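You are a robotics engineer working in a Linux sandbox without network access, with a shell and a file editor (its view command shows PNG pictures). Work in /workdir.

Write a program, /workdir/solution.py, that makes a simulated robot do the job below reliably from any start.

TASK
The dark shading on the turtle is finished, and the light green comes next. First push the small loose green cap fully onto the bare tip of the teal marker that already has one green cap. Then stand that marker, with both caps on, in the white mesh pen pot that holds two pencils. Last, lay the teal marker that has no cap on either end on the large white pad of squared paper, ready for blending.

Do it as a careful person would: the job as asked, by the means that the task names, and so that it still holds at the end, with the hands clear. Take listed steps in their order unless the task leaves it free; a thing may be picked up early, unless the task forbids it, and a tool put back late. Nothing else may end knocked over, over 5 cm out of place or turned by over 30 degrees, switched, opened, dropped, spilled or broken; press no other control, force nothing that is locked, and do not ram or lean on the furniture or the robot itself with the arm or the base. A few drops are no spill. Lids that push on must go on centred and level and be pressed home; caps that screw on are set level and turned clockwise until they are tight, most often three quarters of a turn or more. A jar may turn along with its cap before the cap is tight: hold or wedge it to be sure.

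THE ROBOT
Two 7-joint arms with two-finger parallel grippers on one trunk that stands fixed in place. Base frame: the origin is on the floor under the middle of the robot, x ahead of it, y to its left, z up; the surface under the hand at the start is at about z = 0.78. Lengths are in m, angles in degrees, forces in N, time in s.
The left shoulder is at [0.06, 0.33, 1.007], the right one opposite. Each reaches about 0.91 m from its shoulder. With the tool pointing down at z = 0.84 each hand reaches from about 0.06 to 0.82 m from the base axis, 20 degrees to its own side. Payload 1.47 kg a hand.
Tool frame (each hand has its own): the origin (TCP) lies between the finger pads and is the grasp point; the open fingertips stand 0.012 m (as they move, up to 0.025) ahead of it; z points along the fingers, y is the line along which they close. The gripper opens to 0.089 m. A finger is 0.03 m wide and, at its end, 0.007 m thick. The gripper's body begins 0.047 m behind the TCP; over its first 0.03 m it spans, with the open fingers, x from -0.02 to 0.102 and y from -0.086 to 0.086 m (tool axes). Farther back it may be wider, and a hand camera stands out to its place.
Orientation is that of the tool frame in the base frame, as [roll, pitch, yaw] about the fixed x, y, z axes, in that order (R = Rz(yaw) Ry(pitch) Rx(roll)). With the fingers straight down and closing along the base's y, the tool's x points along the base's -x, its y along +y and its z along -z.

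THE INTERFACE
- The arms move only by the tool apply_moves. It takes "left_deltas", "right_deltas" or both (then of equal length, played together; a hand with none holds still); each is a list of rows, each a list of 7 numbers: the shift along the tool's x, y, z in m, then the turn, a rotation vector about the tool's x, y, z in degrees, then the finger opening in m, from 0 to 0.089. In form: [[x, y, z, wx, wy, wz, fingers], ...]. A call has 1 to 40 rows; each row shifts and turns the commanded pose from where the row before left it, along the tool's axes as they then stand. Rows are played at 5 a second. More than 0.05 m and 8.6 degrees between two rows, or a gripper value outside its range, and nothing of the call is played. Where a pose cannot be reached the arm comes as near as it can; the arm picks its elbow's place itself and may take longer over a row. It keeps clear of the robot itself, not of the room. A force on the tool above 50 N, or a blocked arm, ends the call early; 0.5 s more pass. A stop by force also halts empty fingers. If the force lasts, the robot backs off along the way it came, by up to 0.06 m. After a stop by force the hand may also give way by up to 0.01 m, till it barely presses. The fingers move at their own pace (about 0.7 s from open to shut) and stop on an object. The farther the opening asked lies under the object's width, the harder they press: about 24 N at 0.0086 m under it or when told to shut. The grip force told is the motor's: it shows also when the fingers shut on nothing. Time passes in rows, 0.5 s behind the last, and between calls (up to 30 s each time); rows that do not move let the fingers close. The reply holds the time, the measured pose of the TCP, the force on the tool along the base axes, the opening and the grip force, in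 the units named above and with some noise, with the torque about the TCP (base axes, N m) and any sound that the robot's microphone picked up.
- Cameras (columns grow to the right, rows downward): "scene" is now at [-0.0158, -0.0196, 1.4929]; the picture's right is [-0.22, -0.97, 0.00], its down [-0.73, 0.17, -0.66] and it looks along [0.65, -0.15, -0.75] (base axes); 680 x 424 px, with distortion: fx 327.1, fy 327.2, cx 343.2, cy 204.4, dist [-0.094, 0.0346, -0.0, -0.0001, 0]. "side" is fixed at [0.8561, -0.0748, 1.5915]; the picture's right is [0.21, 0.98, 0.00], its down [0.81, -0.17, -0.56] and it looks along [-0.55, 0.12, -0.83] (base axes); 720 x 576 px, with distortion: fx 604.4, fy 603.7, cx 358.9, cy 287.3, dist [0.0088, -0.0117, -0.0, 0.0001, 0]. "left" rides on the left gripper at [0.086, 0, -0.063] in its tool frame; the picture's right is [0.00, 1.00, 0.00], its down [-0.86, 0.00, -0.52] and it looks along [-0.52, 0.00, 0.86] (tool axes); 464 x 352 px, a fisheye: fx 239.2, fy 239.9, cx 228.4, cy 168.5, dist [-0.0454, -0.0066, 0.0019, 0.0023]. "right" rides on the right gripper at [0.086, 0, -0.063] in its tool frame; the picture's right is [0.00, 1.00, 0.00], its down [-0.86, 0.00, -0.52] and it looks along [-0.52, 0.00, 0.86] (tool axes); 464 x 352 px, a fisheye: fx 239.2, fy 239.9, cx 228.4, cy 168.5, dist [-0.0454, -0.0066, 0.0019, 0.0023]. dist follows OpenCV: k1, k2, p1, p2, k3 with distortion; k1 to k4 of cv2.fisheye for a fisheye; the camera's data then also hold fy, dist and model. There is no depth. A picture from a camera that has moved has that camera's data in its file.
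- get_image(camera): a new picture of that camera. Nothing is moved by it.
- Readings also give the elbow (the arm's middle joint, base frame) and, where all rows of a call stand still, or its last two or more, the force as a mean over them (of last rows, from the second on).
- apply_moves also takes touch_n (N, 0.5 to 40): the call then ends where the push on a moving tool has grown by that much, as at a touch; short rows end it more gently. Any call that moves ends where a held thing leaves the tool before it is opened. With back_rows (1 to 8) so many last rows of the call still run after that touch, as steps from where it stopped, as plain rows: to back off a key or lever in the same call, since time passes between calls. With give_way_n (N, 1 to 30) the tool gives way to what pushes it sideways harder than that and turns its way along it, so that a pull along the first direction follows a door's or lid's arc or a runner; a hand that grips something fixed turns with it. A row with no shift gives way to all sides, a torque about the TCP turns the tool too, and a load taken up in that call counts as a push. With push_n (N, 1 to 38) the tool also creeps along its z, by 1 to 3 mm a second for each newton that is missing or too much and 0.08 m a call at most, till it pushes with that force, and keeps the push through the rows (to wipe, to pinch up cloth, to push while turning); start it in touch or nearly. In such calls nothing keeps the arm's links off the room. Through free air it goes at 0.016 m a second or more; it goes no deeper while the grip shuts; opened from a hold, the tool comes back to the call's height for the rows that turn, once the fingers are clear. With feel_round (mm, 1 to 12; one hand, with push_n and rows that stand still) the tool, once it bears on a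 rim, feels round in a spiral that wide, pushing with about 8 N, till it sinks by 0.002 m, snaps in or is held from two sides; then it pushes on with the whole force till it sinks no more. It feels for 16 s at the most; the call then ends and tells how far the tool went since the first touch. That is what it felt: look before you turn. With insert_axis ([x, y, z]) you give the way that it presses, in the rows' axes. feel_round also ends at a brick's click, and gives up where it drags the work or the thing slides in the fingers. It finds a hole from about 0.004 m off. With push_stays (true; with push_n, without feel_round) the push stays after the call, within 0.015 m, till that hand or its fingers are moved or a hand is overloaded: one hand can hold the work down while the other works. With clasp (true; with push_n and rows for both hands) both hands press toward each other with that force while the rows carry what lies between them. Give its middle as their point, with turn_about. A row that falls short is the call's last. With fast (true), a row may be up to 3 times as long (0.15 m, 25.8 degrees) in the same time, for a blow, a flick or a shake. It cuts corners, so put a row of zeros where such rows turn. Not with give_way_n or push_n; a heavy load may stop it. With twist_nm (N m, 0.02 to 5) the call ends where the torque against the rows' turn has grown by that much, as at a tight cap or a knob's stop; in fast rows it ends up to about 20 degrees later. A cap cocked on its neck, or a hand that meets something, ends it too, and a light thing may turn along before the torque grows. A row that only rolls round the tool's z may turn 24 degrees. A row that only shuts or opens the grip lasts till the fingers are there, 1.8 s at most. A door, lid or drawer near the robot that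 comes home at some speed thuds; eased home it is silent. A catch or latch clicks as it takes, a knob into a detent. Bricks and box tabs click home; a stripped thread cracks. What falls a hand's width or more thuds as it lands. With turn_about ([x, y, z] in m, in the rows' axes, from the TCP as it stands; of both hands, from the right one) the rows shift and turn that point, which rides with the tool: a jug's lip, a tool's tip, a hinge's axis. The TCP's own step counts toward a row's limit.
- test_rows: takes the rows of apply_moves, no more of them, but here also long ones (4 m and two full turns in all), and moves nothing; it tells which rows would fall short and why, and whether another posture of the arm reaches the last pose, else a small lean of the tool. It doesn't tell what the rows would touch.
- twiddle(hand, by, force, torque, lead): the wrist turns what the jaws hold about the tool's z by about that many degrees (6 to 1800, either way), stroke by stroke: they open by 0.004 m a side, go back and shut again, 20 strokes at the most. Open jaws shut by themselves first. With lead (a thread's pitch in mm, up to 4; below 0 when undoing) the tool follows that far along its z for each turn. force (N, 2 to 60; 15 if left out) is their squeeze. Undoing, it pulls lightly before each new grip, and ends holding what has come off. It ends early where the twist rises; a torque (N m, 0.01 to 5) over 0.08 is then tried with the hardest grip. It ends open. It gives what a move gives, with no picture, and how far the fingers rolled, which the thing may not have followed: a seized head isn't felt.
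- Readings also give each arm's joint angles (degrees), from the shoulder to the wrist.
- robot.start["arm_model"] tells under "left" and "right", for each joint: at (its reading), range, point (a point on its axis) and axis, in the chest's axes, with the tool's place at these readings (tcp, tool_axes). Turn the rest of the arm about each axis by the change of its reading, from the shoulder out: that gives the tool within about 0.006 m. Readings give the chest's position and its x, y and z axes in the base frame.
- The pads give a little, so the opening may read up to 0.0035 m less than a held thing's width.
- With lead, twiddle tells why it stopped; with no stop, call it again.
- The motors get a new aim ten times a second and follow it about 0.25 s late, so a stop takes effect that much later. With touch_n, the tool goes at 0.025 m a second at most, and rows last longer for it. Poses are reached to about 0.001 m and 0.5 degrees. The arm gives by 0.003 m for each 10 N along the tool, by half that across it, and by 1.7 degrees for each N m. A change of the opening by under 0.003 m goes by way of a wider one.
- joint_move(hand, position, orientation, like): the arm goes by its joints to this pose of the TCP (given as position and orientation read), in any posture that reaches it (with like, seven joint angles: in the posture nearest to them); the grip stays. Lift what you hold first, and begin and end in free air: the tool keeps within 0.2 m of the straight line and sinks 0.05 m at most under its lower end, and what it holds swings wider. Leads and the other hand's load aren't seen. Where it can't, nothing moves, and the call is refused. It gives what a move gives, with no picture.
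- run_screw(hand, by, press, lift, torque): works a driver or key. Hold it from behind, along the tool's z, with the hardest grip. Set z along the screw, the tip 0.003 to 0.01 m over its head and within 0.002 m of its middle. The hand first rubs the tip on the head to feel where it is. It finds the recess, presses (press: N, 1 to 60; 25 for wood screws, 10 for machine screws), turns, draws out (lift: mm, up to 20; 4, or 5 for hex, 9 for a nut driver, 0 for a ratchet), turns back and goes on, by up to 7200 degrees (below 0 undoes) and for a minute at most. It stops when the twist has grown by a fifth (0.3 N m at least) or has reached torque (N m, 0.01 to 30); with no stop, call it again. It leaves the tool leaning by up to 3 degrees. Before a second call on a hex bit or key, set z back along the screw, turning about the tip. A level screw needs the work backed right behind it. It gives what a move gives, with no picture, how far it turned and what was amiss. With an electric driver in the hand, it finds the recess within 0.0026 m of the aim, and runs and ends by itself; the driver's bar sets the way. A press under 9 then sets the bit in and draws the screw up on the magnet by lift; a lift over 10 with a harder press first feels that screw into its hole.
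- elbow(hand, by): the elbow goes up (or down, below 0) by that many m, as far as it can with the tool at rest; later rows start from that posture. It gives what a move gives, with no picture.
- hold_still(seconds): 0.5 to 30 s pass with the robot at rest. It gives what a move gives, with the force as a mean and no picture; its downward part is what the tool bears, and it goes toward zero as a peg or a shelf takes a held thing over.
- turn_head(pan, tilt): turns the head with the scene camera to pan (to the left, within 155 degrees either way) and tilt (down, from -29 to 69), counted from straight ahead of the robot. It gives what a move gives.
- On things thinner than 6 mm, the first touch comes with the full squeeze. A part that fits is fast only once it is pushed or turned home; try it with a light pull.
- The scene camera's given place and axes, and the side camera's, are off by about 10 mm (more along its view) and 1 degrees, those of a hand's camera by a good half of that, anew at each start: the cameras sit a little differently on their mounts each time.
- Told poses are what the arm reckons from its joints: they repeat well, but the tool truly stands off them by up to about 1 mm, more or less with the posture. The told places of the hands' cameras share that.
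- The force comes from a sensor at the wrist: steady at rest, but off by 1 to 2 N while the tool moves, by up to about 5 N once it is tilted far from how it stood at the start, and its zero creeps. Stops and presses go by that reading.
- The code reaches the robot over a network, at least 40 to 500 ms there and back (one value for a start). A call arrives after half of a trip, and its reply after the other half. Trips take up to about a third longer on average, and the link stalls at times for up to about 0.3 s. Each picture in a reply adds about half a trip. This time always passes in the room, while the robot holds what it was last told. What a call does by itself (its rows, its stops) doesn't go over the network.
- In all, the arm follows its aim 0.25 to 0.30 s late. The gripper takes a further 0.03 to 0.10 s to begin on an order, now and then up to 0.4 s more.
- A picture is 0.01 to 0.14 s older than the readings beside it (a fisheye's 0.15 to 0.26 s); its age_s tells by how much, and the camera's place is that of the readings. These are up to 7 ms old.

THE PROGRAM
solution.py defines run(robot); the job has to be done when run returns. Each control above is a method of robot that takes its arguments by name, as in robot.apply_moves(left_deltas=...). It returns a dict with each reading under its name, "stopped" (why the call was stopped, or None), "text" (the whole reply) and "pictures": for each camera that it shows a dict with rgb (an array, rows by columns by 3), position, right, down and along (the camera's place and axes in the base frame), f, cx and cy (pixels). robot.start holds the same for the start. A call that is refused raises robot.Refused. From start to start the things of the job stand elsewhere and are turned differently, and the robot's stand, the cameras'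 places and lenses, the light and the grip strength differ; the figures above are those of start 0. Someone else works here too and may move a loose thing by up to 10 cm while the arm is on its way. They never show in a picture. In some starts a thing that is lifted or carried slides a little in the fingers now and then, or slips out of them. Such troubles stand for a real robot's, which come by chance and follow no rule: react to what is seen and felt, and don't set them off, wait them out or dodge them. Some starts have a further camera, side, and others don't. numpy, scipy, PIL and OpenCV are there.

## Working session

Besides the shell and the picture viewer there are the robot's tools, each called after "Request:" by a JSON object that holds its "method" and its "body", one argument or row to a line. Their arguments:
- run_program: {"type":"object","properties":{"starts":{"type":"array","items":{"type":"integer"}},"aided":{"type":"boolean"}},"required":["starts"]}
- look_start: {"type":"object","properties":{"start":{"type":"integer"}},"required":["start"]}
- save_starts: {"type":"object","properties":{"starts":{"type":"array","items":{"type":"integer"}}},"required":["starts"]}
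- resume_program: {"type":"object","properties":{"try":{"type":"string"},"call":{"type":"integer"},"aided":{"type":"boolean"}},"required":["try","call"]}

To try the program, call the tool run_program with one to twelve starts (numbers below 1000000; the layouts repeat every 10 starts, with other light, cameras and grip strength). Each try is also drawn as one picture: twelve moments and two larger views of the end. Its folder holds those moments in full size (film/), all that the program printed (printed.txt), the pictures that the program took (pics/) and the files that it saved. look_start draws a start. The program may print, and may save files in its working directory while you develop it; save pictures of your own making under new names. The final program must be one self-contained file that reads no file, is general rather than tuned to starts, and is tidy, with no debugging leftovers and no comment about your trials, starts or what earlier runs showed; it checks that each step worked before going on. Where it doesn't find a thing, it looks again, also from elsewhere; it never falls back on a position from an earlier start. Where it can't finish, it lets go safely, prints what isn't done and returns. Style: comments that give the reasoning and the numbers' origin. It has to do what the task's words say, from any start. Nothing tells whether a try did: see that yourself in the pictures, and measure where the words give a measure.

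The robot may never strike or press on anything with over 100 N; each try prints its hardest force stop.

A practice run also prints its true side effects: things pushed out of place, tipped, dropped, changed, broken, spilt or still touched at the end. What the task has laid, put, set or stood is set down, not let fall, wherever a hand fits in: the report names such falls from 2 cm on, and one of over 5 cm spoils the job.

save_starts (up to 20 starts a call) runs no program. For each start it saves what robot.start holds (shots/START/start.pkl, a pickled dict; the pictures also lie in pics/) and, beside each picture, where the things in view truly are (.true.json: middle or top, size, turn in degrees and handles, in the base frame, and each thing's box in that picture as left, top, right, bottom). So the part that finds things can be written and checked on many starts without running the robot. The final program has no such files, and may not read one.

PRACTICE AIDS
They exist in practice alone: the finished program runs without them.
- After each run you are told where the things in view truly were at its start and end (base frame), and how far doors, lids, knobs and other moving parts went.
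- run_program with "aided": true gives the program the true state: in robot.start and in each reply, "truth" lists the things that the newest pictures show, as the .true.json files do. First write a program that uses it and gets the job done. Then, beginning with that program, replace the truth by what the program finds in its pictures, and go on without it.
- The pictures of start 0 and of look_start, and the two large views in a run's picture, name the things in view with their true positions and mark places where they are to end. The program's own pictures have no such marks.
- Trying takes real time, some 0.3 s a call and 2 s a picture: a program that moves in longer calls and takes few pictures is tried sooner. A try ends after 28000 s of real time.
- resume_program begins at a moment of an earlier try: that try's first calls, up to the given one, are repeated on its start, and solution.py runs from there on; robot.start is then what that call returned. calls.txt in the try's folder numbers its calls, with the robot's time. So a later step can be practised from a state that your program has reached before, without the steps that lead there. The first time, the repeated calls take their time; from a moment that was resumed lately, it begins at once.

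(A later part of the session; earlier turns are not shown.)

```bash
cd /workdir && cat src/a_geom.py src/e_arm.py
```

```text
import functools
import itertools

import cv2
import numpy as np
from scipy import ndimage
from scipy.spatial.distance import cdist
from scipy.spatial.transform import Rotation

# ---------------------------------------------------------------- geometry
# Poses are 4 x 4 matrices in the base frame, lengths are in m.

EX, EY, EZ = np.eye(3)


def unit(v):
    v = np.asarray(v, float)
    return v / (np.linalg.norm(v, axis=-1, keepdims=True) + 1e-12)


def pose(axes=np.eye(3), origin=(0, 0, 0)):
    T = np.eye(4)
    T[:3, :3], T[:3, 3] = axes, origin
    return T


def shift(v):
    return pose(origin=v)


def turn(axis, degrees):
    return pose(Rotation.from_rotvec(unit(axis) * np.radians(degrees)).as_matrix())


def frame(origin, z, y):
    """The pose at origin with this z axis and with its y axis as near to y as can be."""
    z = unit(z)
    y = unit(y - z * np.dot(y, z))
    return pose(np.column_stack([np.cross(y, z), y, z]), origin)


def nudge(v):
    """The pose made of a shift v[:3] and a rotation vector v[3:6] (radians)."""
    return pose(cv2.Rodrigues(np.asarray(v[3:6], float))[0], v[:3])


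def inverse(T):
    return pose(T[:3, :3].T, -T[:3, :3].T @ T[:3, 3])


def apply(T, points):
    """Points given in the axes of T, in the base frame; with a stack of poses, once for each."""
    moved = np.asarray(points, float) @ np.swapaxes(T[..., :3, :3], -1, -2)
    return moved + (T[:3, 3] if T.ndim == 2 else T[:, None, :3, 3])


def heading(degrees):
    """Level unit vectors, counted from the base's x toward its y."""
    a = np.radians(degrees)
    return np.stack([np.cos(a), np.sin(a), np.zeros_like(a)], -1)


def planar(spots, yaws):
    """A stack of level poses: each yaw at each spot."""
    T = np.tile([turn(EZ, yaw) for yaw in yaws], (len(spots), 1, 1))
    T[:, :3, 3] = np.repeat(spots, len(yaws), 0)
    return T


def difference(A, B):
    """How far pose B is from pose A: (m, degrees)."""
    D = inverse(A) @ B
    return np.linalg.norm(D[:3, 3]), np.degrees(Rotation.from_matrix(D[:3, :3]).magnitude())


def downward(position, yaw, lean=(0, 0)):
    """A tool pose with the fingers down and the camera looking toward the heading yaw.
    lean (degrees) swings the fingers toward the base's x and y."""
    R = Rotation.from_rotvec([lean[1], -lean[0], 0], degrees=True) * Rotation.from_euler("xyz", [180, 0, 180 + yaw], degrees=True)
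    return pose(R.as_matrix(), position)


def move_balls(poses, balls):
    """Shapes are covered by balls: rows of x, y, z, radius. Places them as apply places points."""
    centres = apply(np.asarray(poses), balls[:, :3])
    return np.concatenate([centres, balls[:, 3:] + 0 * centres[..., :1]], -1)


def gaps(stack, others):
    """For each set of balls in a stack, its least gap to the other balls."""
    return np.array([(cdist(own[:, :3], others[:, :3]) - own[:, 3:] - others[:, 3]).min(initial=1) for own in stack])


def lowest(stack):
    """For each set of balls in a stack, the height of its lowest point."""
    return (stack[..., 2] - stack[..., 3]).min(-1)


def to_segment(points, a, b):
    """Distances of points from the straight piece a-b."""
    s = np.clip((points - a) @ (b - a) / np.dot(b - a, b - a), 0, 1)
    return np.linalg.norm(points - a - s[..., None] * (b - a), axis=-1)


def climb(score, T, middle, normal, reach, angle, count=5):
    """The best-scoring pose near T on ever finer grids. It slides in the plane with this normal by
    about reach, and turns in it about its own point middle by about angle."""
    for scale in 0.5 ** np.arange(4):
        steps = np.linspace(-scale, scale, count if scale == 1 else 5)
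        plane = frame(apply(T, middle), normal, np.eye(3)[np.abs(normal).argmin()])
        spots = np.array(list(itertools.product(steps * reach, steps * reach, [0])))
        poses = plane @ planar(spots, np.unique(steps * angle)) @ inverse(plane) @ T
        scores = score(poses)
        T = poses[scores.argmax()]
    return scores.max(), T


def robust_fit(residuals, x, spread, tolerance, steps=4):
    """Gauss-Newton fit of x, which is expected at 0 within spread. The residuals come in units of
    their noise; those well beyond tolerance are mismatches and count little."""
    for _ in range(steps):
        r = residuals(x)
        J = np.column_stack([(residuals(x + 0.01 * d) - r) / 0.01 for d in np.diag(spread)])
        weight = 1 / (1 + (r / tolerance) ** 2)
        x = x - spread * np.linalg.solve(J.T * weight @ J + np.eye(len(x)), J.T @ (weight * r) + x / spread)
    return x


# ---------------------------------------------------------------- arm kinematics

class Chain:
    """The joints of one arm, from robot.start["arm_model"]; works on many postures at once."""

    def __init__(self, model, chest):
        self.zero = np.radians(model["at"])
        # With the forearm rolled further than this, or the wrist bent backward, the arm's postures are hard to foresee.
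        self.limits = np.array(model["range"])
        self.limits[4], self.limits[5, 0] = (-115, 115), 0
        self.points = apply(chest, model["point"])
        self.axes = unit(model["axis"]) @ chest[:3, :3].T
        self.tool = chest @ pose(Rotation.from_matrix(np.transpose(model["tool_axes"])).as_matrix(), model["tcp"])

    def forward(self, q):
        """Tool poses, joint places and joint axes for postures q (n x 7, radians)."""
        R, t = np.tile(np.eye(3), (len(q), 1, 1)), np.zeros((len(q), 3))
        points, axes = [], []
        for i in range(7):
            points.append(R @ self.points[i] + t)
            axes.append(R @ self.axes[i])
            R = R @ Rotation.from_rotvec((q[:, i:i + 1] - self.zero[i]) * self.axes[i]).as_matrix()
            t = points[-1] - R @ self.points[i]
        T = np.tile(np.eye(4), (len(q), 1, 1))
        T[:, :3, :3], T[:, :3, 3] = R @ self.tool[:3, :3], R @ self.tool[:3, 3] + t
        return T, np.stack(points, 1), np.stack(axes, 1)

    def solve(self, goals, start):
        """Postures for tool poses, and a strain for each: about 0 if easy, infinite if out of reach.
        The arm has a joint to spare and moves its joints as little as it can, so the posture
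        nearest to start is the one it will take. Postures are in degrees."""
        goals, start = np.array(goals), np.radians(start)
        q = np.tile(start, (len(goals), 1))
        # A first guess: swing the shoulder toward the goal and leave the rest of the turn to the last joint.
        out, now = goals[:, :2, 3] - self.points[0, :2], self.forward(q[:1])[0][0, :2, 3] - self.points[0, :2]
        q[:, 0] += self.axes[0, 2] * (np.arctan2(out[:, 1], out[:, 0]) - np.arctan2(now[1], now[0]))
        T, _, axes = self.forward(q)
        D = T[:, :3, :3].transpose(0, 2, 1) @ goals[:, :3, :3]
        q[:, 6] += np.sum(axes[:, 6] * T[:, :3, 2], 1) * np.arctan2(D[:, 1, 0] - D[:, 0, 1], D[:, 0, 0] + D[:, 1, 1])
        lever, pull = 0.2, 0.003 ** 2  # weigh a turn against a shift, and staying near start against both
        for _ in range(22):
            q[:, 6] = (q[:, 6] + np.pi) % (2 * np.pi) - np.pi
            T, points, axes = self.forward(q)
            spin = Rotation.from_matrix(goals[:, :3, :3] @ T[:, :3, :3].transpose(0, 2, 1)).as_rotvec()
            miss = np.hstack([goals[:, :3, 3] - T[:, :3, 3], lever * spin])
            Jt = np.concatenate([np.cross(axes, T[:, None, :3, 3] - points), lever * axes], 2)
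            damping = 3 * pull + 0.3 * np.sum(miss ** 2, 1)
            q = q + np.linalg.solve(Jt @ Jt.transpose(0, 2, 1) + damping[:, None, None] * np.eye(7),
                                    Jt @ miss[..., None] + pull * (start - q)[..., None])[..., 0]
        q = np.degrees(q)
        spare = np.minimum(q - self.limits[:, 0], self.limits[:, 1] - q).min(1)
        # Shoulder to wrist is 0.649 m with the arm straight; it moves badly over the last few cm.
        stretch = np.linalg.norm(points[:, 4] - points[:, 0], axis=1)
        strain = 3 * np.maximum(0, 1 - spare / 35) ** 2 + (np.maximum(0, stretch - 0.58) / 0.05) ** 2
        strain[(np.linalg.norm(miss, axis=1) > 0.002) | (spare < 4) | (stretch > 0.638)] = np.inf
        return q, strain


# ---------------------------------------------------------------- hands and their moves

FINGERTIP = 0.0255  # how far the ends of nearly shut fingers stand ahead of the TCP
# Finger openings: to travel and look, to come down round a pen with 10 mm to spare a side, and to let go of one.
OPEN, GAPE, AJAR = 0.06, 0.034, 0.025
EASY_POSTURE = [45, -15, -30, 110, -5, 70, -100]  # elbow up and a little outward
ROW_SHIFT, ROW_TURN = 0.035, 8  # brisk, yet under the limits of a row
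CLUTTER = 0.025  # stamps and boxes are lower than this; they aren't looked for but passed over
TALL = 0.175  # the pencils, and a marker that stands in the pot, are lower than this


class Mishap(Exception):
    """A step went wrong in a way that a fresh look and another go may mend."""


def line(start, goal, step=ROW_SHIFT):
    """Poses one row apart from start (left out) to goal."""
    far, angle = difference(start, goal)
    count = int(max(far / step, angle / ROW_TURN)) + 1
    spin = Rotation.from_matrix(start[:3, :3].T @ goal[:3, :3]).as_rotvec()
    return [shift((goal - start)[:3, 3] * s) @ start @ nudge([0, 0, 0, *spin * s]) for s in np.arange(1, count + 1) / count]


def crowding(room):
    """A cost for passing near things: none from 0.025 m on, unbearable under 0.003 m."""
    return np.where(room < 0.003, np.inf, 4 * np.maximum(0, 1 - room / 0.025) ** 2)


def gripper_balls(opening):
    """Balls that cover a gripper, its camera and its wrist, in the tool's axes."""
    balls = [(0.09, 0, -0.075, 0.033), (0.06, 0, -0.105, 0.025), (0, 0, -0.18, 0.05), (0, 0, -0.24, 0.055)]
    for side in (1, -1):
        y = side * opening / 2
        balls += [(x, y + side * 0.004, z, 0.0045) for x in (-0.011, 0, 0.011) for z in (0.021, 0.011, 0)]
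        balls += [(0, y + side * 0.008, -0.014, 0.016), (0, y + side * 0.02, -0.034, 0.018),
                  (0, y * 0.7 + side * 0.032, -0.058, 0.02), (0, side * 0.022, -0.098, 0.042), (0, side * 0.015, -0.135, 0.045)]
    return np.array(balls)


def gripper_screens(T, width):
    """Boxes round the body, the fingers and their links of a gripper at pose T, for View."""
    screens = [(T, (-0.042, -0.05, -0.35), (0.042, 0.05, -0.048))]
    for side in (1, -1):
        y = side * width / 2
        screens += [(T, (-0.015, y, -0.014), (0.015, y + side * 0.012, FINGERTIP)),
                    (T, (-0.019, y + side * 0.004, -0.04), (0.019, y + side * 0.03, -0.014)),
                    (T, (-0.019, side * 0.006, -0.08), (0.019, y + side * 0.045, -0.035))]
    return screens


class Hand:
    """One arm with its gripper and its camera."""

    def __init__(self, name, start):
        self.name, self.side = name, 1 if name == "left" else -1
        self.chain = Chain(start["arm_model"][name], pose(np.transpose(start["chest axes"]), start["chest position"]))
        self.opening = OPEN  # as last asked for
        self.mount, self.tint = np.eye(4), None  # of its camera
        self.load, self.hold = None, None  # the thing held, and its pose in the tool's axes
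        self.tangled = False  # whether it has fallen short, so that its posture needs seeing to
        # Beside the head camera's view of the table, above everything on it, and with the wrist mid-range.
        self.rest = downward([0.30, self.side * 0.58, 1.05], self.side * 70)
        self.read(start)

    def read(self, reply):
        angles = Rotation.from_euler("xyz", reply[self.name + "_orientation"], degrees=True)
        self.pose = pose(angles.as_matrix(), reply[self.name + "_position"])
        self.joints = np.array(reply[self.name + "_joint angles"])
        self.width = reply[self.name + "_gripper_width"]
        if self.load:
            self.load.pose = self.pose @ self.hold

    def own_balls(self):
        """Balls that cover the gripper and its load, in the tool's axes."""
        if not self.load:
            return gripper_balls(self.opening)
        return np.vstack([gripper_balls(2 * HALF), move_balls(self.hold, self.load.own_balls())])

    def arm_balls(self, poses):
        """Balls along the arm for each of these tool poses; two arms can't come nearer than 0.13 m."""
        points = self.chain.forward(np.radians(self.chain.solve(poses, self.joints)[0]))[1]
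        centres = np.hstack([np.linspace(points[:, 0], points[:, 3], 4, False, axis=1), np.linspace(points[:, 3], points[:, 4], 7, axis=1)])
        return np.insert(centres, 3, 0.065, 2)

    def balls(self, poses):
        return np.hstack([move_balls(poses, self.own_balls()), self.arm_balls(poses)])

    def swivel(self):
        """By how many degrees the elbow is swung away from straight above the line from shoulder to wrist."""
        shoulder, elbow, wrist = self.chain.forward(np.radians([self.joints]))[1][0, [0, 3, 4]]
        return np.degrees(np.arccos(unit(np.cross(wrist - shoulder, elbow - shoulder)) @ unit(np.cross(wrist - shoulder, EZ))))

    def strain(self, poses):
        return self.chain.solve(poses, self.joints)[1]


class Rig:
    """The robot: keeps its readings, moves its hands round the known things, takes pictures."""

    def __init__(self, robot, things):
        self.robot, self.things = robot, things
        self.hands = [Hand(name, robot.start) for name in ("left", "right")]
        self.table = 0.78  # as told; calibration measures it
        self.heard = ""  # all sounds so far
        self.mishaps = 0  # since a step last worked

    def other(self, hand):
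        return self.hands[1 - self.hands.index(hand)]

    def hand_with(self, thing):
        return next((hand for hand in self.hands if hand.load is thing), None)

    def call(self, control, **arguments):
        try:
            reply = getattr(self.robot, control)(**arguments)
        except self.robot.Refused as refusal:
            raise Mishap(f"{control} was refused: {refusal}")
        self.heard += str(reply.get("heard", ""))
        for hand in self.hands:
            hand.read(reply)
        # Fingers that were told to shut come together when what they held is gone.
        lost = [hand for hand in self.hands if hand.load and hand.width < HALF]
        names = " and ".join(hand.load.name for hand in lost)
        for hand in lost:
            hand.load.lose()
            hand.load = None
        if lost:
            raise Mishap(f"{names} slipped out of the fingers")
        return reply

    def look(self, hand, loads=False):
        """A view from the hand's camera. Held things count as screens, unless they are what is looked at."""
        screens = []
        for each in self.hands:
            screens += gripper_screens(each.pose, each.width)
            if each.load and not loads:
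                low, high = each.load.ends
                screens.append((each.load.pose, (-0.01, -0.01, low - 0.004), (0.01, 0.01, high + 0.004)))
        return View(self.robot.get_image(camera=hand.name)["pictures"][hand.name], hand.mount, hand.tint, screens)

    def play(self, paths, step=ROW_SHIFT, **options):
        """Takes hands through lists of poses, together. Tells whether that was stopped on the way."""
        rows = {}
        for hand, path in paths.items():
            poses = [hand.pose]
            for goal in path:
                poses += line(poses[-1], goal, step) if not np.allclose(poses[-1], goal) else []
            moves = [inverse(A) @ B for A, B in zip(poses, poses[1:])]
            rows[hand] = [[*D[:3, 3], *Rotation.from_matrix(D[:3, :3]).as_rotvec(degrees=True)] for D in moves]
        # Two still rows outlast the arm's lag and a picture's age.
        count = max(map(len, rows.values())) + 2
        for first in range(0, count, 40):
            deltas = {hand.name + "_deltas": [[*map(float, row), hand.opening] for row in (own + [[0] * 6] * count)[first:min(first + 40, count)]]
                      for hand, own in rows.items()}
            if self.call("apply_moves", **deltas, **options)["stopped"]:
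                return True
        return False

    def move(self, paths, step=ROW_SHIFT):
        """The same through free air, where each hand has to arrive."""
        stopped = self.play(paths, step)
        for hand, path in paths.items():
            far, angle = difference(hand.pose, path[-1])
            if stopped or far > 0.005 or angle > 3:
                hand.tangled = self.other(hand).tangled = True
                raise Mishap(f"the {hand.name} hand didn't get where it should")

    def feel(self, hand, path, force):
        """Creeps along a path; tells whether the hand met something. Rows of 2 mm keep that gentle."""
        return self.play({hand: path}, step=0.002, touch_n=force)

    def set_fingers(self, hand, opening):
        hand.opening = opening
        self.call("apply_moves", **{hand.name + "_deltas": [[0] * 6 + [opening]] * 3})

    def obstacles(self, *but):
        """The balls of the things that stand or lie on the table."""
        return np.vstack([thing.balls() for thing in self.things if not self.hand_with(thing) and thing not in but])

    def unknown(self):
        """How high things may stand whose places aren't known."""
        return TALL if any(isinstance(thing, Pot) and thing.pose is None for thing in self.things) else CLUTTER

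    def effort(self, hand, poses):
        """The cost of each pose to the arm. The pose it has already is the cheapest, so that a fresh look
        doesn't overturn a plan. With each mishap the liking shifts at random, so no plan is tried for ever."""
        poses = np.asarray(poses)
        joints, strain = hand.chain.solve(poses, hand.joints)
        scale = np.array([1, 1, 1, 20])  # 0.02 m weigh as much as 15 degrees
        apart = np.linalg.norm((poses - hand.pose)[:, :3] * scale, axis=(1, 2))
        whim = np.sin(np.sum(poses[:, :3] * scale * np.random.default_rng(self.mishaps).normal(size=(3, 4)), axis=(1, 2)))
        return strain + np.minimum(apart, 1) + np.abs(joints - hand.joints).max(1) / 300 + min(0.15 * self.mishaps, 0.6) * whim

    def route(self, hand, goal):
        """A path to goal, and how tight it is: 0 with all the room wanted, 1 within 6 mm of something."""
        other, own = self.other(hand), hand.own_balls()
        others = np.vstack([self.obstacles(), other.balls([other.pose])[0]])

        def room(poses):
            stack = move_balls(poses, own)
            return np.minimum(gaps(stack, others), lowest(stack) - self.table - CLUTTER).min()

        # The tool's attitude follows the joints on their way, so that the wrist never winds past its end.
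        joints, far = hand.chain.solve([goal], hand.joints)[0][0], difference(hand.pose, goal)[0]
        count = int(max(np.abs(joints - hand.joints).max() / 7, far / 0.03)) + 2
        swing = hand.chain.forward(np.radians(np.linspace(hand.joints, joints, count)))[0]
        tops = []
        for T in (hand.pose, goal):
            rises = np.arange(0, 0.4, 0.02)
            tops.append(T[2, 3] + rises[np.isfinite(hand.strain([shift(EZ * (rise + 0.02)) @ T for rise in rises]))].max(initial=0))
        wanted, options = min(0.025, room([hand.pose, goal]) - 0.002), []
        # A load goes as low as it safely can, so it hasn't far to fall; an empty hand that goes far stays high.
        hang = max(T[2, 3] - lowest(move_balls(T, own)) for T in (hand.pose, goal))
        least = hang + (self.unknown() if hand.load else TALL) if far > 0.1 else 0
        for height in self.table + np.arange(min(least, 0.38), 0.39, 0.04):
            A, B = [shift(EZ * max(0, min(height, top) - T[2, 3])) @ T for T, top in zip((hand.pose, goal), tops)]
            across = [pose(T[:3, :3], at) for T, at in zip(swing, np.linspace(A[:3, 3], B[:3, 3], count))]
            path = line(hand.pose, A) + across[1:-1] + [B] + line(B, goal)
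            options.append((max(wanted - room(path), 0), height, path))
        short, _, path = min(options, key=lambda option: option[:2])
        return path, short / max(wanted - 0.006, 0.002)

    def follow(self, hand, path):
        """A long move. Turns of the tool swing the elbow aside and that adds up, so it is raised again."""
        self.move({hand: path})
        if hand.swivel() > 25:
            self.call("elbow", hand=hand.name, by=0.3)

    def go(self, hand, goal, spare=0.05):
        """Takes a hand to goal, after taking the other away if the arms would come nearer than spare."""
        path, tight = self.route(hand, goal)
        other = self.other(hand)
        beside = gaps(hand.balls([hand.pose] + path), other.balls([other.pose])[0])
        if beside.min() < min(spare, beside[0] - 0.003) or tight > (1 if other.load else 0.2):
            self.withdraw(other)
            path, tight = self.route(hand, goal)
        if tight > 1:
            raise Mishap(f"there is no clear way for the {hand.name} hand")
        self.follow(hand, path)

    def withdraw(self, hand):
        """Takes a hand to its own side: to rest if it is empty, else to some free place low over the table."""
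        if hand.load:
            poses = [downward([x, hand.side * 0.42, self.table + z], yaw)
                     for x, z, yaw in itertools.product((0.34, 0.42), np.arange(0.09, 0.4, 0.04), range(0, 360, 30))]
            stack = move_balls(poses, hand.own_balls())
            room = np.minimum(gaps(stack, self.obstacles()) - 0.03, lowest(stack) - self.table - self.unknown())
            goal = poses[np.argmin(self.effort(hand, poses) + crowding(room) + 5 * lowest(stack))]
            return self.follow(hand, self.route(hand, goal)[0])
        hand.opening = OPEN
        if difference(hand.pose, hand.rest)[0] > 0.01 and self.play({hand: self.route(hand, hand.rest)[0]}):
            raise Mishap(f"the {hand.name} hand was stopped on its way to rest")
        # An arm's posture drifts as it works. Out here a move by the joints meets nothing and sets it right.
        easy = hand.chain.solve([hand.rest], EASY_POSTURE)[0][0]
        if np.abs(easy - hand.joints).max() > 25:
            self.call("joint_move", hand=hand.name, position=hand.rest[:3, 3].tolist(), like=easy.tolist(),
                      orientation=Rotation.from_matrix(hand.rest[:3, :3]).as_euler("xyz", degrees=True).tolist())

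    def untangle(self, hand):
        """Gives an arm that has fallen short an easier posture."""
        hand.tangled = False
        self.call("elbow", hand=hand.name, by=0.3)
        if not hand.load:
            self.withdraw(hand)
```

```bash
cd /workdir && cat src/f_find.py src/d_see.py
```

```text
# ---------------------------------------------------------------- keeping track of the things

class Missing(Mishap):
    """A thing wasn't found anywhere on the table."""


def centred(hold):
    """A pen's pose in the tool's axes once the flat pads have squared it up and centred it."""
    T = frame(hold[:3, 3] * [1, 0, 1], hold[:3, 2] * [1, 0, 1], EY)
    return max((T @ turn(EZ, roll) for roll in (0, 90, 180, 270)), key=lambda T: T[:3, 1] @ hold[:3, 1])


class Finder:
    """Finds the things with the robot's cameras. The head's camera places them only to about 0.03 m
    and gives clues; what counts is what a hand's camera sees from near by."""

    def __init__(self, rig):
        self.rig = rig
        self.viewpoints = []  # where a camera has stood in the present search

    def get_ready(self):
        """Takes first clues, and calibrates both hand cameras."""
        rig = self.rig
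        rig.call("turn_head", pan=0, tilt=50)
        view = self.overview()
        for thing in rig.things:
            thing.clue = next(iter(self.likenesses(thing, view)), None)
        # Views of one stretch of table from places and angles far apart: (x, y, height, yaw, lean).
        spots = [(0.40, 0.40, 0.24, 60, (10, -15)), (0.42, 0.20, 0.24, 130, (20, 20)),
                 (0.56, 0.24, 0.22, 90, (-20, 10)), (0.52, 0.34, 0.22, 30, (-15, -10))]
        # A good calibration has 400 or more patches that agree; with far fewer, other wood is tried.
        for back in (0, 0.05):
            groups = [[] for _ in rig.hands]
            for x, y, height, yaw, (forward, outward) in spots:
                goals = {hand: downward([x - back, hand.side * y, rig.table + height], hand.side * yaw, (forward, hand.side * outward))
                         for hand in rig.hands}
                rig.move({hand: rig.route(hand, goal)[0] for hand, goal in goals.items()})
                for hand, group in zip(rig.hands, groups):
                    group.append(rig.look(hand))
            mounts, table, agreed = calibrate(groups, rig.table)
            if agreed.min() > 100:
                break
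        rig.table = table
        for hand, mount, group in zip(rig.hands, mounts, groups):
            hand.mount, hand.tint = mount, wood_tint(group, table)

    def overview(self):
        """The head camera's view, with the arms out of it."""
        for hand in self.rig.hands:
            self.rig.withdraw(hand)
        view = View(self.rig.robot.get_image(camera="scene")["pictures"]["scene"])
        view.tint = wood_tint([view], self.rig.table)
        return view

    def likenesses(self, thing, view):
        """The places where a view has something like the thing, the likeliest first."""
        return [apply(T, thing.middle) for fit, _, T in locate(thing, view, self.rig.table) if fit > 0.5 * thing.sure][:4]

    def mistaken(self, pen, T, fit, view):
        """Whether what fits a pen at pose T is rather one of the other pens, or a part of it."""
        for rival in self.rig.things:
            if isinstance(rival, Pen) and rival is not pen and not self.rig.hand_with(rival):
                for other_fit, _, R in locate(rival, view, self.rig.table, apply(T, pen.middle), 0.08)[:1]:
                    overlap = gaps(move_balls([T], pen.own_balls()), move_balls(R, rival.own_balls()))[0] < -HALF
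                    if overlap and other_fit / rival.sure > fit / pen.sure:
                        return True
        return False

    def sight(self, thing, view, near=None):
        """Looks for a thing in a view, near a point or else near where it was; tells whether it is there."""
        was = None if thing.pose is None else apply(thing.pose, thing.middle)
        for fit, support, T in locate(thing, view, self.rig.table, was if near is None else near):
            if fit < 0.7 * thing.sure or fit + support < thing.sure:
                continue
            anew = was is None or np.linalg.norm(apply(T, thing.middle) - was) > 0.012
            if anew and isinstance(thing, Pen) and self.mistaken(thing, T, fit, view):
                continue
            thing.pose, thing.views = T, ([] if anew else thing.views[-2:]) + [view]
            thing.study(view)
            return True
        return False

    def find_again(self, thing, hand):
        """Checks from where a hand is that a thing hasn't gone; someone else works here too."""
        view = self.rig.look(hand)
        if not self.sight(thing, view):
            thing.lose()
        # The pot is the one tall thing that the hands work round, so any good view of it is used.
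        for pot in self.rig.things:
            if isinstance(pot, Pot) and pot is not thing and pot.pose is not None and view.shows(apply(pot.pose, pot.middle)):
                self.sight(pot, view)
        return thing.pose is not None

    def still_there(self, pen, hand):
        """Whether a pen is where it was, now that the open fingers are round it and hide much of it."""
        view = self.rig.look(hand)
        T, = fit_outlines([(pen, shift(apply(pen.pose, pen.middle)), [0.002, 0.002, 0.001, 0.01, 0.01, 0.03])], [view], 10)
        return pen.score(T[None], view, alone=False)[0] > 0.4

    def look_over(self, point):
        """A view down on a point of the table from a side not yet tried, or None if no hand gets there."""
        rig, options = self.rig, []
        target = np.array([*point[:2], rig.table])
        for hand in rig.hands:
            hand.opening = hand.opening if hand.load else OPEN
            outward = unit(target[:2] - hand.chain.points[0, :2])
            leans = np.repeat([0, 15, 30], 12)
            poses = np.array([downward(target, 30 * i, outward * lean) for i, lean in enumerate(leans)])
            poses[:, 2, 3] += rig.table + TALL + 0.01 - lowest(move_balls(poses, hand.own_balls()))
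            # The middle of what the fingers leave of the picture is 18 degrees off the tool's z, seen from the camera's place.
            cameras, rays = apply(poses, [[0.086, 0, -0.063]])[:, 0], poses[:, :3, :3] @ unit([-0.325, 0, 1])
            distances = (rig.table - cameras[:, 2]) / rays[:, 2]
            moves = target - cameras - rays * distances[:, None]
            poses[:, :3, 3] += moves
            # A hand with a load had better keep still, but on its own side it would be in the other's way.
            in_the_way = bool(rig.other(hand).load) and target[1] * hand.side < -0.2
            cost = rig.effort(hand, poses) + 15 * distances + 3 * bool(hand.load) + 20 * in_the_way
            for seen in self.viewpoints:
                cost += 3 * np.exp(-np.sum((cameras + moves - seen) ** 2, 1) / 0.08 ** 2)
            options.append((cost.min(), hand, poses[cost.argmin()]))
        cost, hand, goal = min(options, key=lambda option: option[0])
        if np.isinf(cost):
            return None
        rig.go(hand, goal)
        view = rig.look(hand)
        self.viewpoints.append(view.pose[:3, 3])
        return view

    def clues(self, thing):
        """Places to look at: where it was, what the head's camera suggests, then all the table in reach."""
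        if thing.clue is not None:
            yield thing.clue
        yield from self.likenesses(thing, self.overview())
        for i, x in enumerate((0.5, 0.3, 0.7)):
            yield from (np.array([x, y, self.rig.table]) for y in np.linspace(0.45, -0.45, 6) * (-1) ** i)

    def need(self, thing):
        """Searches for a thing unless its place is known."""
        if thing.pose is not None:
            return
        self.viewpoints = []
        for point in self.clues(thing):
            # What shows only at the edge of a picture, or not in all its details, is looked at again.
            confirmed = False
            for _ in range(3):
                view = self.look_over(point)
                if view and self.sight(thing, view, point):
                    looked_at, point = point, apply(thing.pose, thing.middle)
                    confirmed = np.linalg.norm((point - looked_at)[:2]) < 0.06
                if thing.pose is None or confirmed and thing.clear:
                    break
            if confirmed:
                return
            thing.pose, thing.views = None, []
        raise Missing(f"{thing.name} is nowhere to be seen")

    def measure_holds(self, hands, cameras=None):
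        """Measures how these hands hold their loads, which can slide and swivel between the pads.
        Tells whether the pictures showed that."""
        views = [self.rig.look(hand, loads=True) for hand in cameras or hands]
        pads = [hand.pose @ shift(EZ * 0.015) for hand in hands]
        play = [0.003, 0.0007, 0.003, 0.005, 0.06, 0.005]

        def score(pen, poses):
            """Seen end on, a barrel is dark or grey with gloss, so the better view counts most."""
            scores = [pen.score(poses, view, alone=False) for view in views]
            return 0.7 * np.max(scores, 0) + 0.3 * np.mean(scores, 0)

        # The usual slides of a few mm and degrees are within the fit's reach; larger ones are searched for.
        best, holds = 0.2, None
        for search in (False, True):
            for hand, axes in zip(hands, pads):
                pen = hand.load
                pen.pose = hand.pose @ centred(hand.hold)
                if search:
                    pivot = apply(inverse(pen.pose), axes[:3, 3])
                    pen.pose = climb(functools.partial(score, pen), pen.pose, pivot, axes[:3, 1], 0.016, 30, 13)[1]
            poses = fit_outlines([(hand.load, axes, play) for hand, axes in zip(hands, pads)], views, 8 if search else 25)
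            fit = min(score(hand.load, T[None])[0] for hand, T in zip(hands, poses))
            if fit > best + 0.05:
                best, holds = fit, [inverse(hand.pose) @ T for hand, T in zip(hands, poses)]
            if best > 0.5:
                break
        for hand, hold in zip(hands, holds or [hand.hold for hand in hands]):
            hand.load.pose, hand.hold = hand.pose @ hold, hold
        return holds is not None

    def check_holds(self, hands):
        if not self.measure_holds(hands):
            raise Mishap("the pictures don't show how the fingers hold their load")

    def stands_in(self, marker, pot):
        """Takes fresh looks into the pot for the capped end of a marker that stands on its floor."""
        top = Pen(marker.name, [(-0.025, 0, HALF, HALF, TEAL)] + CAP_PARTS)  # what shows above the rim

        def disc(step, z):
            points = Chart((-0.03, -0.03), (0.03, 0.03), z, step).points.reshape(-1, 3)
            return points[np.linalg.norm(points[:, :2], axis=1) < POT_RADIUS - HALF]

        stands = np.array([frame(foot, rim - foot, EY) for foot in disc(0.015, POT_FLOOR) for rim in disc(0.003, POT_HEIGHT)])
        pot.lose()
        self.need(pot)
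        for again in range(3):
            view = again and self.look_over(pot.pose[:3, 3]) or pot.views[-1]
            poses = pot.pose @ stands @ shift(-EZ * marker.ends[0])
            top.pose = poses[top.score(poses, view, alone=False).argmax()]
            T, = fit_outlines([(top, top.pose, [0.003, 0.003, 0.002, 0.1, 0.1, 0.4])], [view])
            if top.score(T[None], view, alone=False)[0] > 0.45:
                marker.pose = T
                return True
        return False

    def lies_on(self, marker, pad):
        """Takes a fresh look at the pad; tells whether both ends of the marker are over it."""
        pad.lose()
        self.need(pad)
        if not self.sight(marker, pad.views[-1]):
            marker.lose()
            self.need(marker)
        return np.abs(apply(inverse(pad.pose) @ marker.pose, np.outer(marker.ends, EZ))[:, :2]).max() < PAD_SIDE / 2


# ---------------------------------------------------------------- finding things in pictures

def locate(thing, view, table, near=None, reach=0.15):
    """The few likeliest poses of a thing on the table, if need be only within reach of a point, as
    (score, support, pose), the best first. Support is what the pictures before this one add to it."""
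    def support(poses):
        return sum(0.5 * thing.score(poses, earlier) / len(thing.views) for earlier in thing.views)

    def both(poses):
        return thing.score(poses, view) + support(poses)

    poses = thing.guesses(view, table)
    if thing.pose is not None:
        poses = np.concatenate([poses, [thing.pose]])
    if near is not None:
        poses = poses[np.linalg.norm((apply(poses, [thing.middle])[:, 0] - near)[:, :2], axis=1) < reach]
    middles = apply(poses, [thing.middle])[:, 0]
    scores = np.concatenate([[]] + [thing.score(poses[i:i + 2000], view) for i in range(0, len(poses), 2000)])
    found = []
    while len(found) < 6 and scores.max(initial=0) > 0.15:
        i = scores.argmax()
        alike = (np.linalg.norm(middles - middles[i], axis=1) < 0.03) & (poses[:, :3, 2] @ poses[i, :3, 2] > 0.5)
        starts = poses[np.argsort(-scores * alike)[:min(100, alike.sum())]]
        total, T = climb(both, starts[both(starts).argmax()], thing.middle, EZ, 0.004, thing.play)
        own = thing.score(T[None], view)[0]
        found.append((own, total - own, T))
        scores[alike] = 0
    return sorted(found, key=lambda option: -option[0] - option[1])


def edges_near(pen, T, view, reach):
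    """Where the picture has the edges of a pen that is about at pose T, to a quarter of a pixel: the
    points of its outline that have one within reach pixels, the edges' pixels and the way outward."""
    points, outward, colour, _ = pen.outline(T[None], view)
    rim = apply(T, points[0])
    pixels = view.project(rim)
    normal = unit(view.project(apply(T, points[0] + outward[0] * 0.001)) - pixels)
    offsets = np.arange(-reach, reach + 0.1, 0.25)

    def across(image, by):
        return pick(image, pixels[:, None] + normal[:, None] * (offsets + by)[:, None])

    # The colour classes tell which edge is the pen's; the steepest change of the plain picture tells where it is.
    inside, outside = (across(view.colours, by)[np.arange(len(colour)), :, colour] for by in (-1.5, 2.5))
    merit = np.linalg.norm(across(view.rgb, 0.7) - across(view.rgb, -0.7), axis=-1) * np.minimum(2 * inside, 1) * (1 - outside)
    best = merit.argmax(1)
    good = (merit.max(1) > 8) & (best > 0) & (best < len(offsets) - 1) & view.shows(rim + unit(view.pose[:3, 3] - rim) * 0.003)
    good &= pen.profile(points[0, :, 2])[0] > 0.0012  # the very tips blur away and would seem too short
    return points[0, good], (pixels + normal * offsets[best, None])[good], normal[good]


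def fit_outlines(pens, views, reach=6):
    """Poses that lay the outlines of pens exactly on the edges in the views, which are up to reach pixels
    away. Each comes as (pen, some axes, how far it is likely to be shifted along and turned about these)."""
    # After calibration each view may still be off by 0.4 mm and 0.1 degrees, and blur moves its edges by up to half a pixel.
    spread = np.concatenate([play for *_, play in pens] + [[0.0004] * 3 + [0.002] * 3 + [0.4]] * len(views))
    x = np.zeros(len(spread))

    def poses(x):
        return [axes @ nudge(x[6 * i:]) @ inverse(axes) @ pen.pose for i, (pen, axes, _) in enumerate(pens)]

    def misses(x):
        Ts, slack, found = poses(x), x[6 * len(pens):].reshape(-1, 7), []
        for (i, k), (points, pixels, normal) in zip(pairs, edges):
            T = views[k].pose @ nudge(slack[k]) @ inverse(views[k].pose) @ Ts[i]
            found.append(np.sum((views[k].project(apply(T, points)) - pixels) * normal, 1) + slack[k, 6])
        return np.concatenate(found)

    pairs = list(itertools.product(range(len(pens)), range(len(views))))
    for pixels in np.geomspace(reach, 2, 7):
        edges = [edges_near(pens[i][0], poses(x)[i], views[k], pixels) for i, k in pairs]
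        x = robust_fit(lambda v: misses(v) / (0.3 * pixels), x, spread, 1, 3)
    return poses(x)
```

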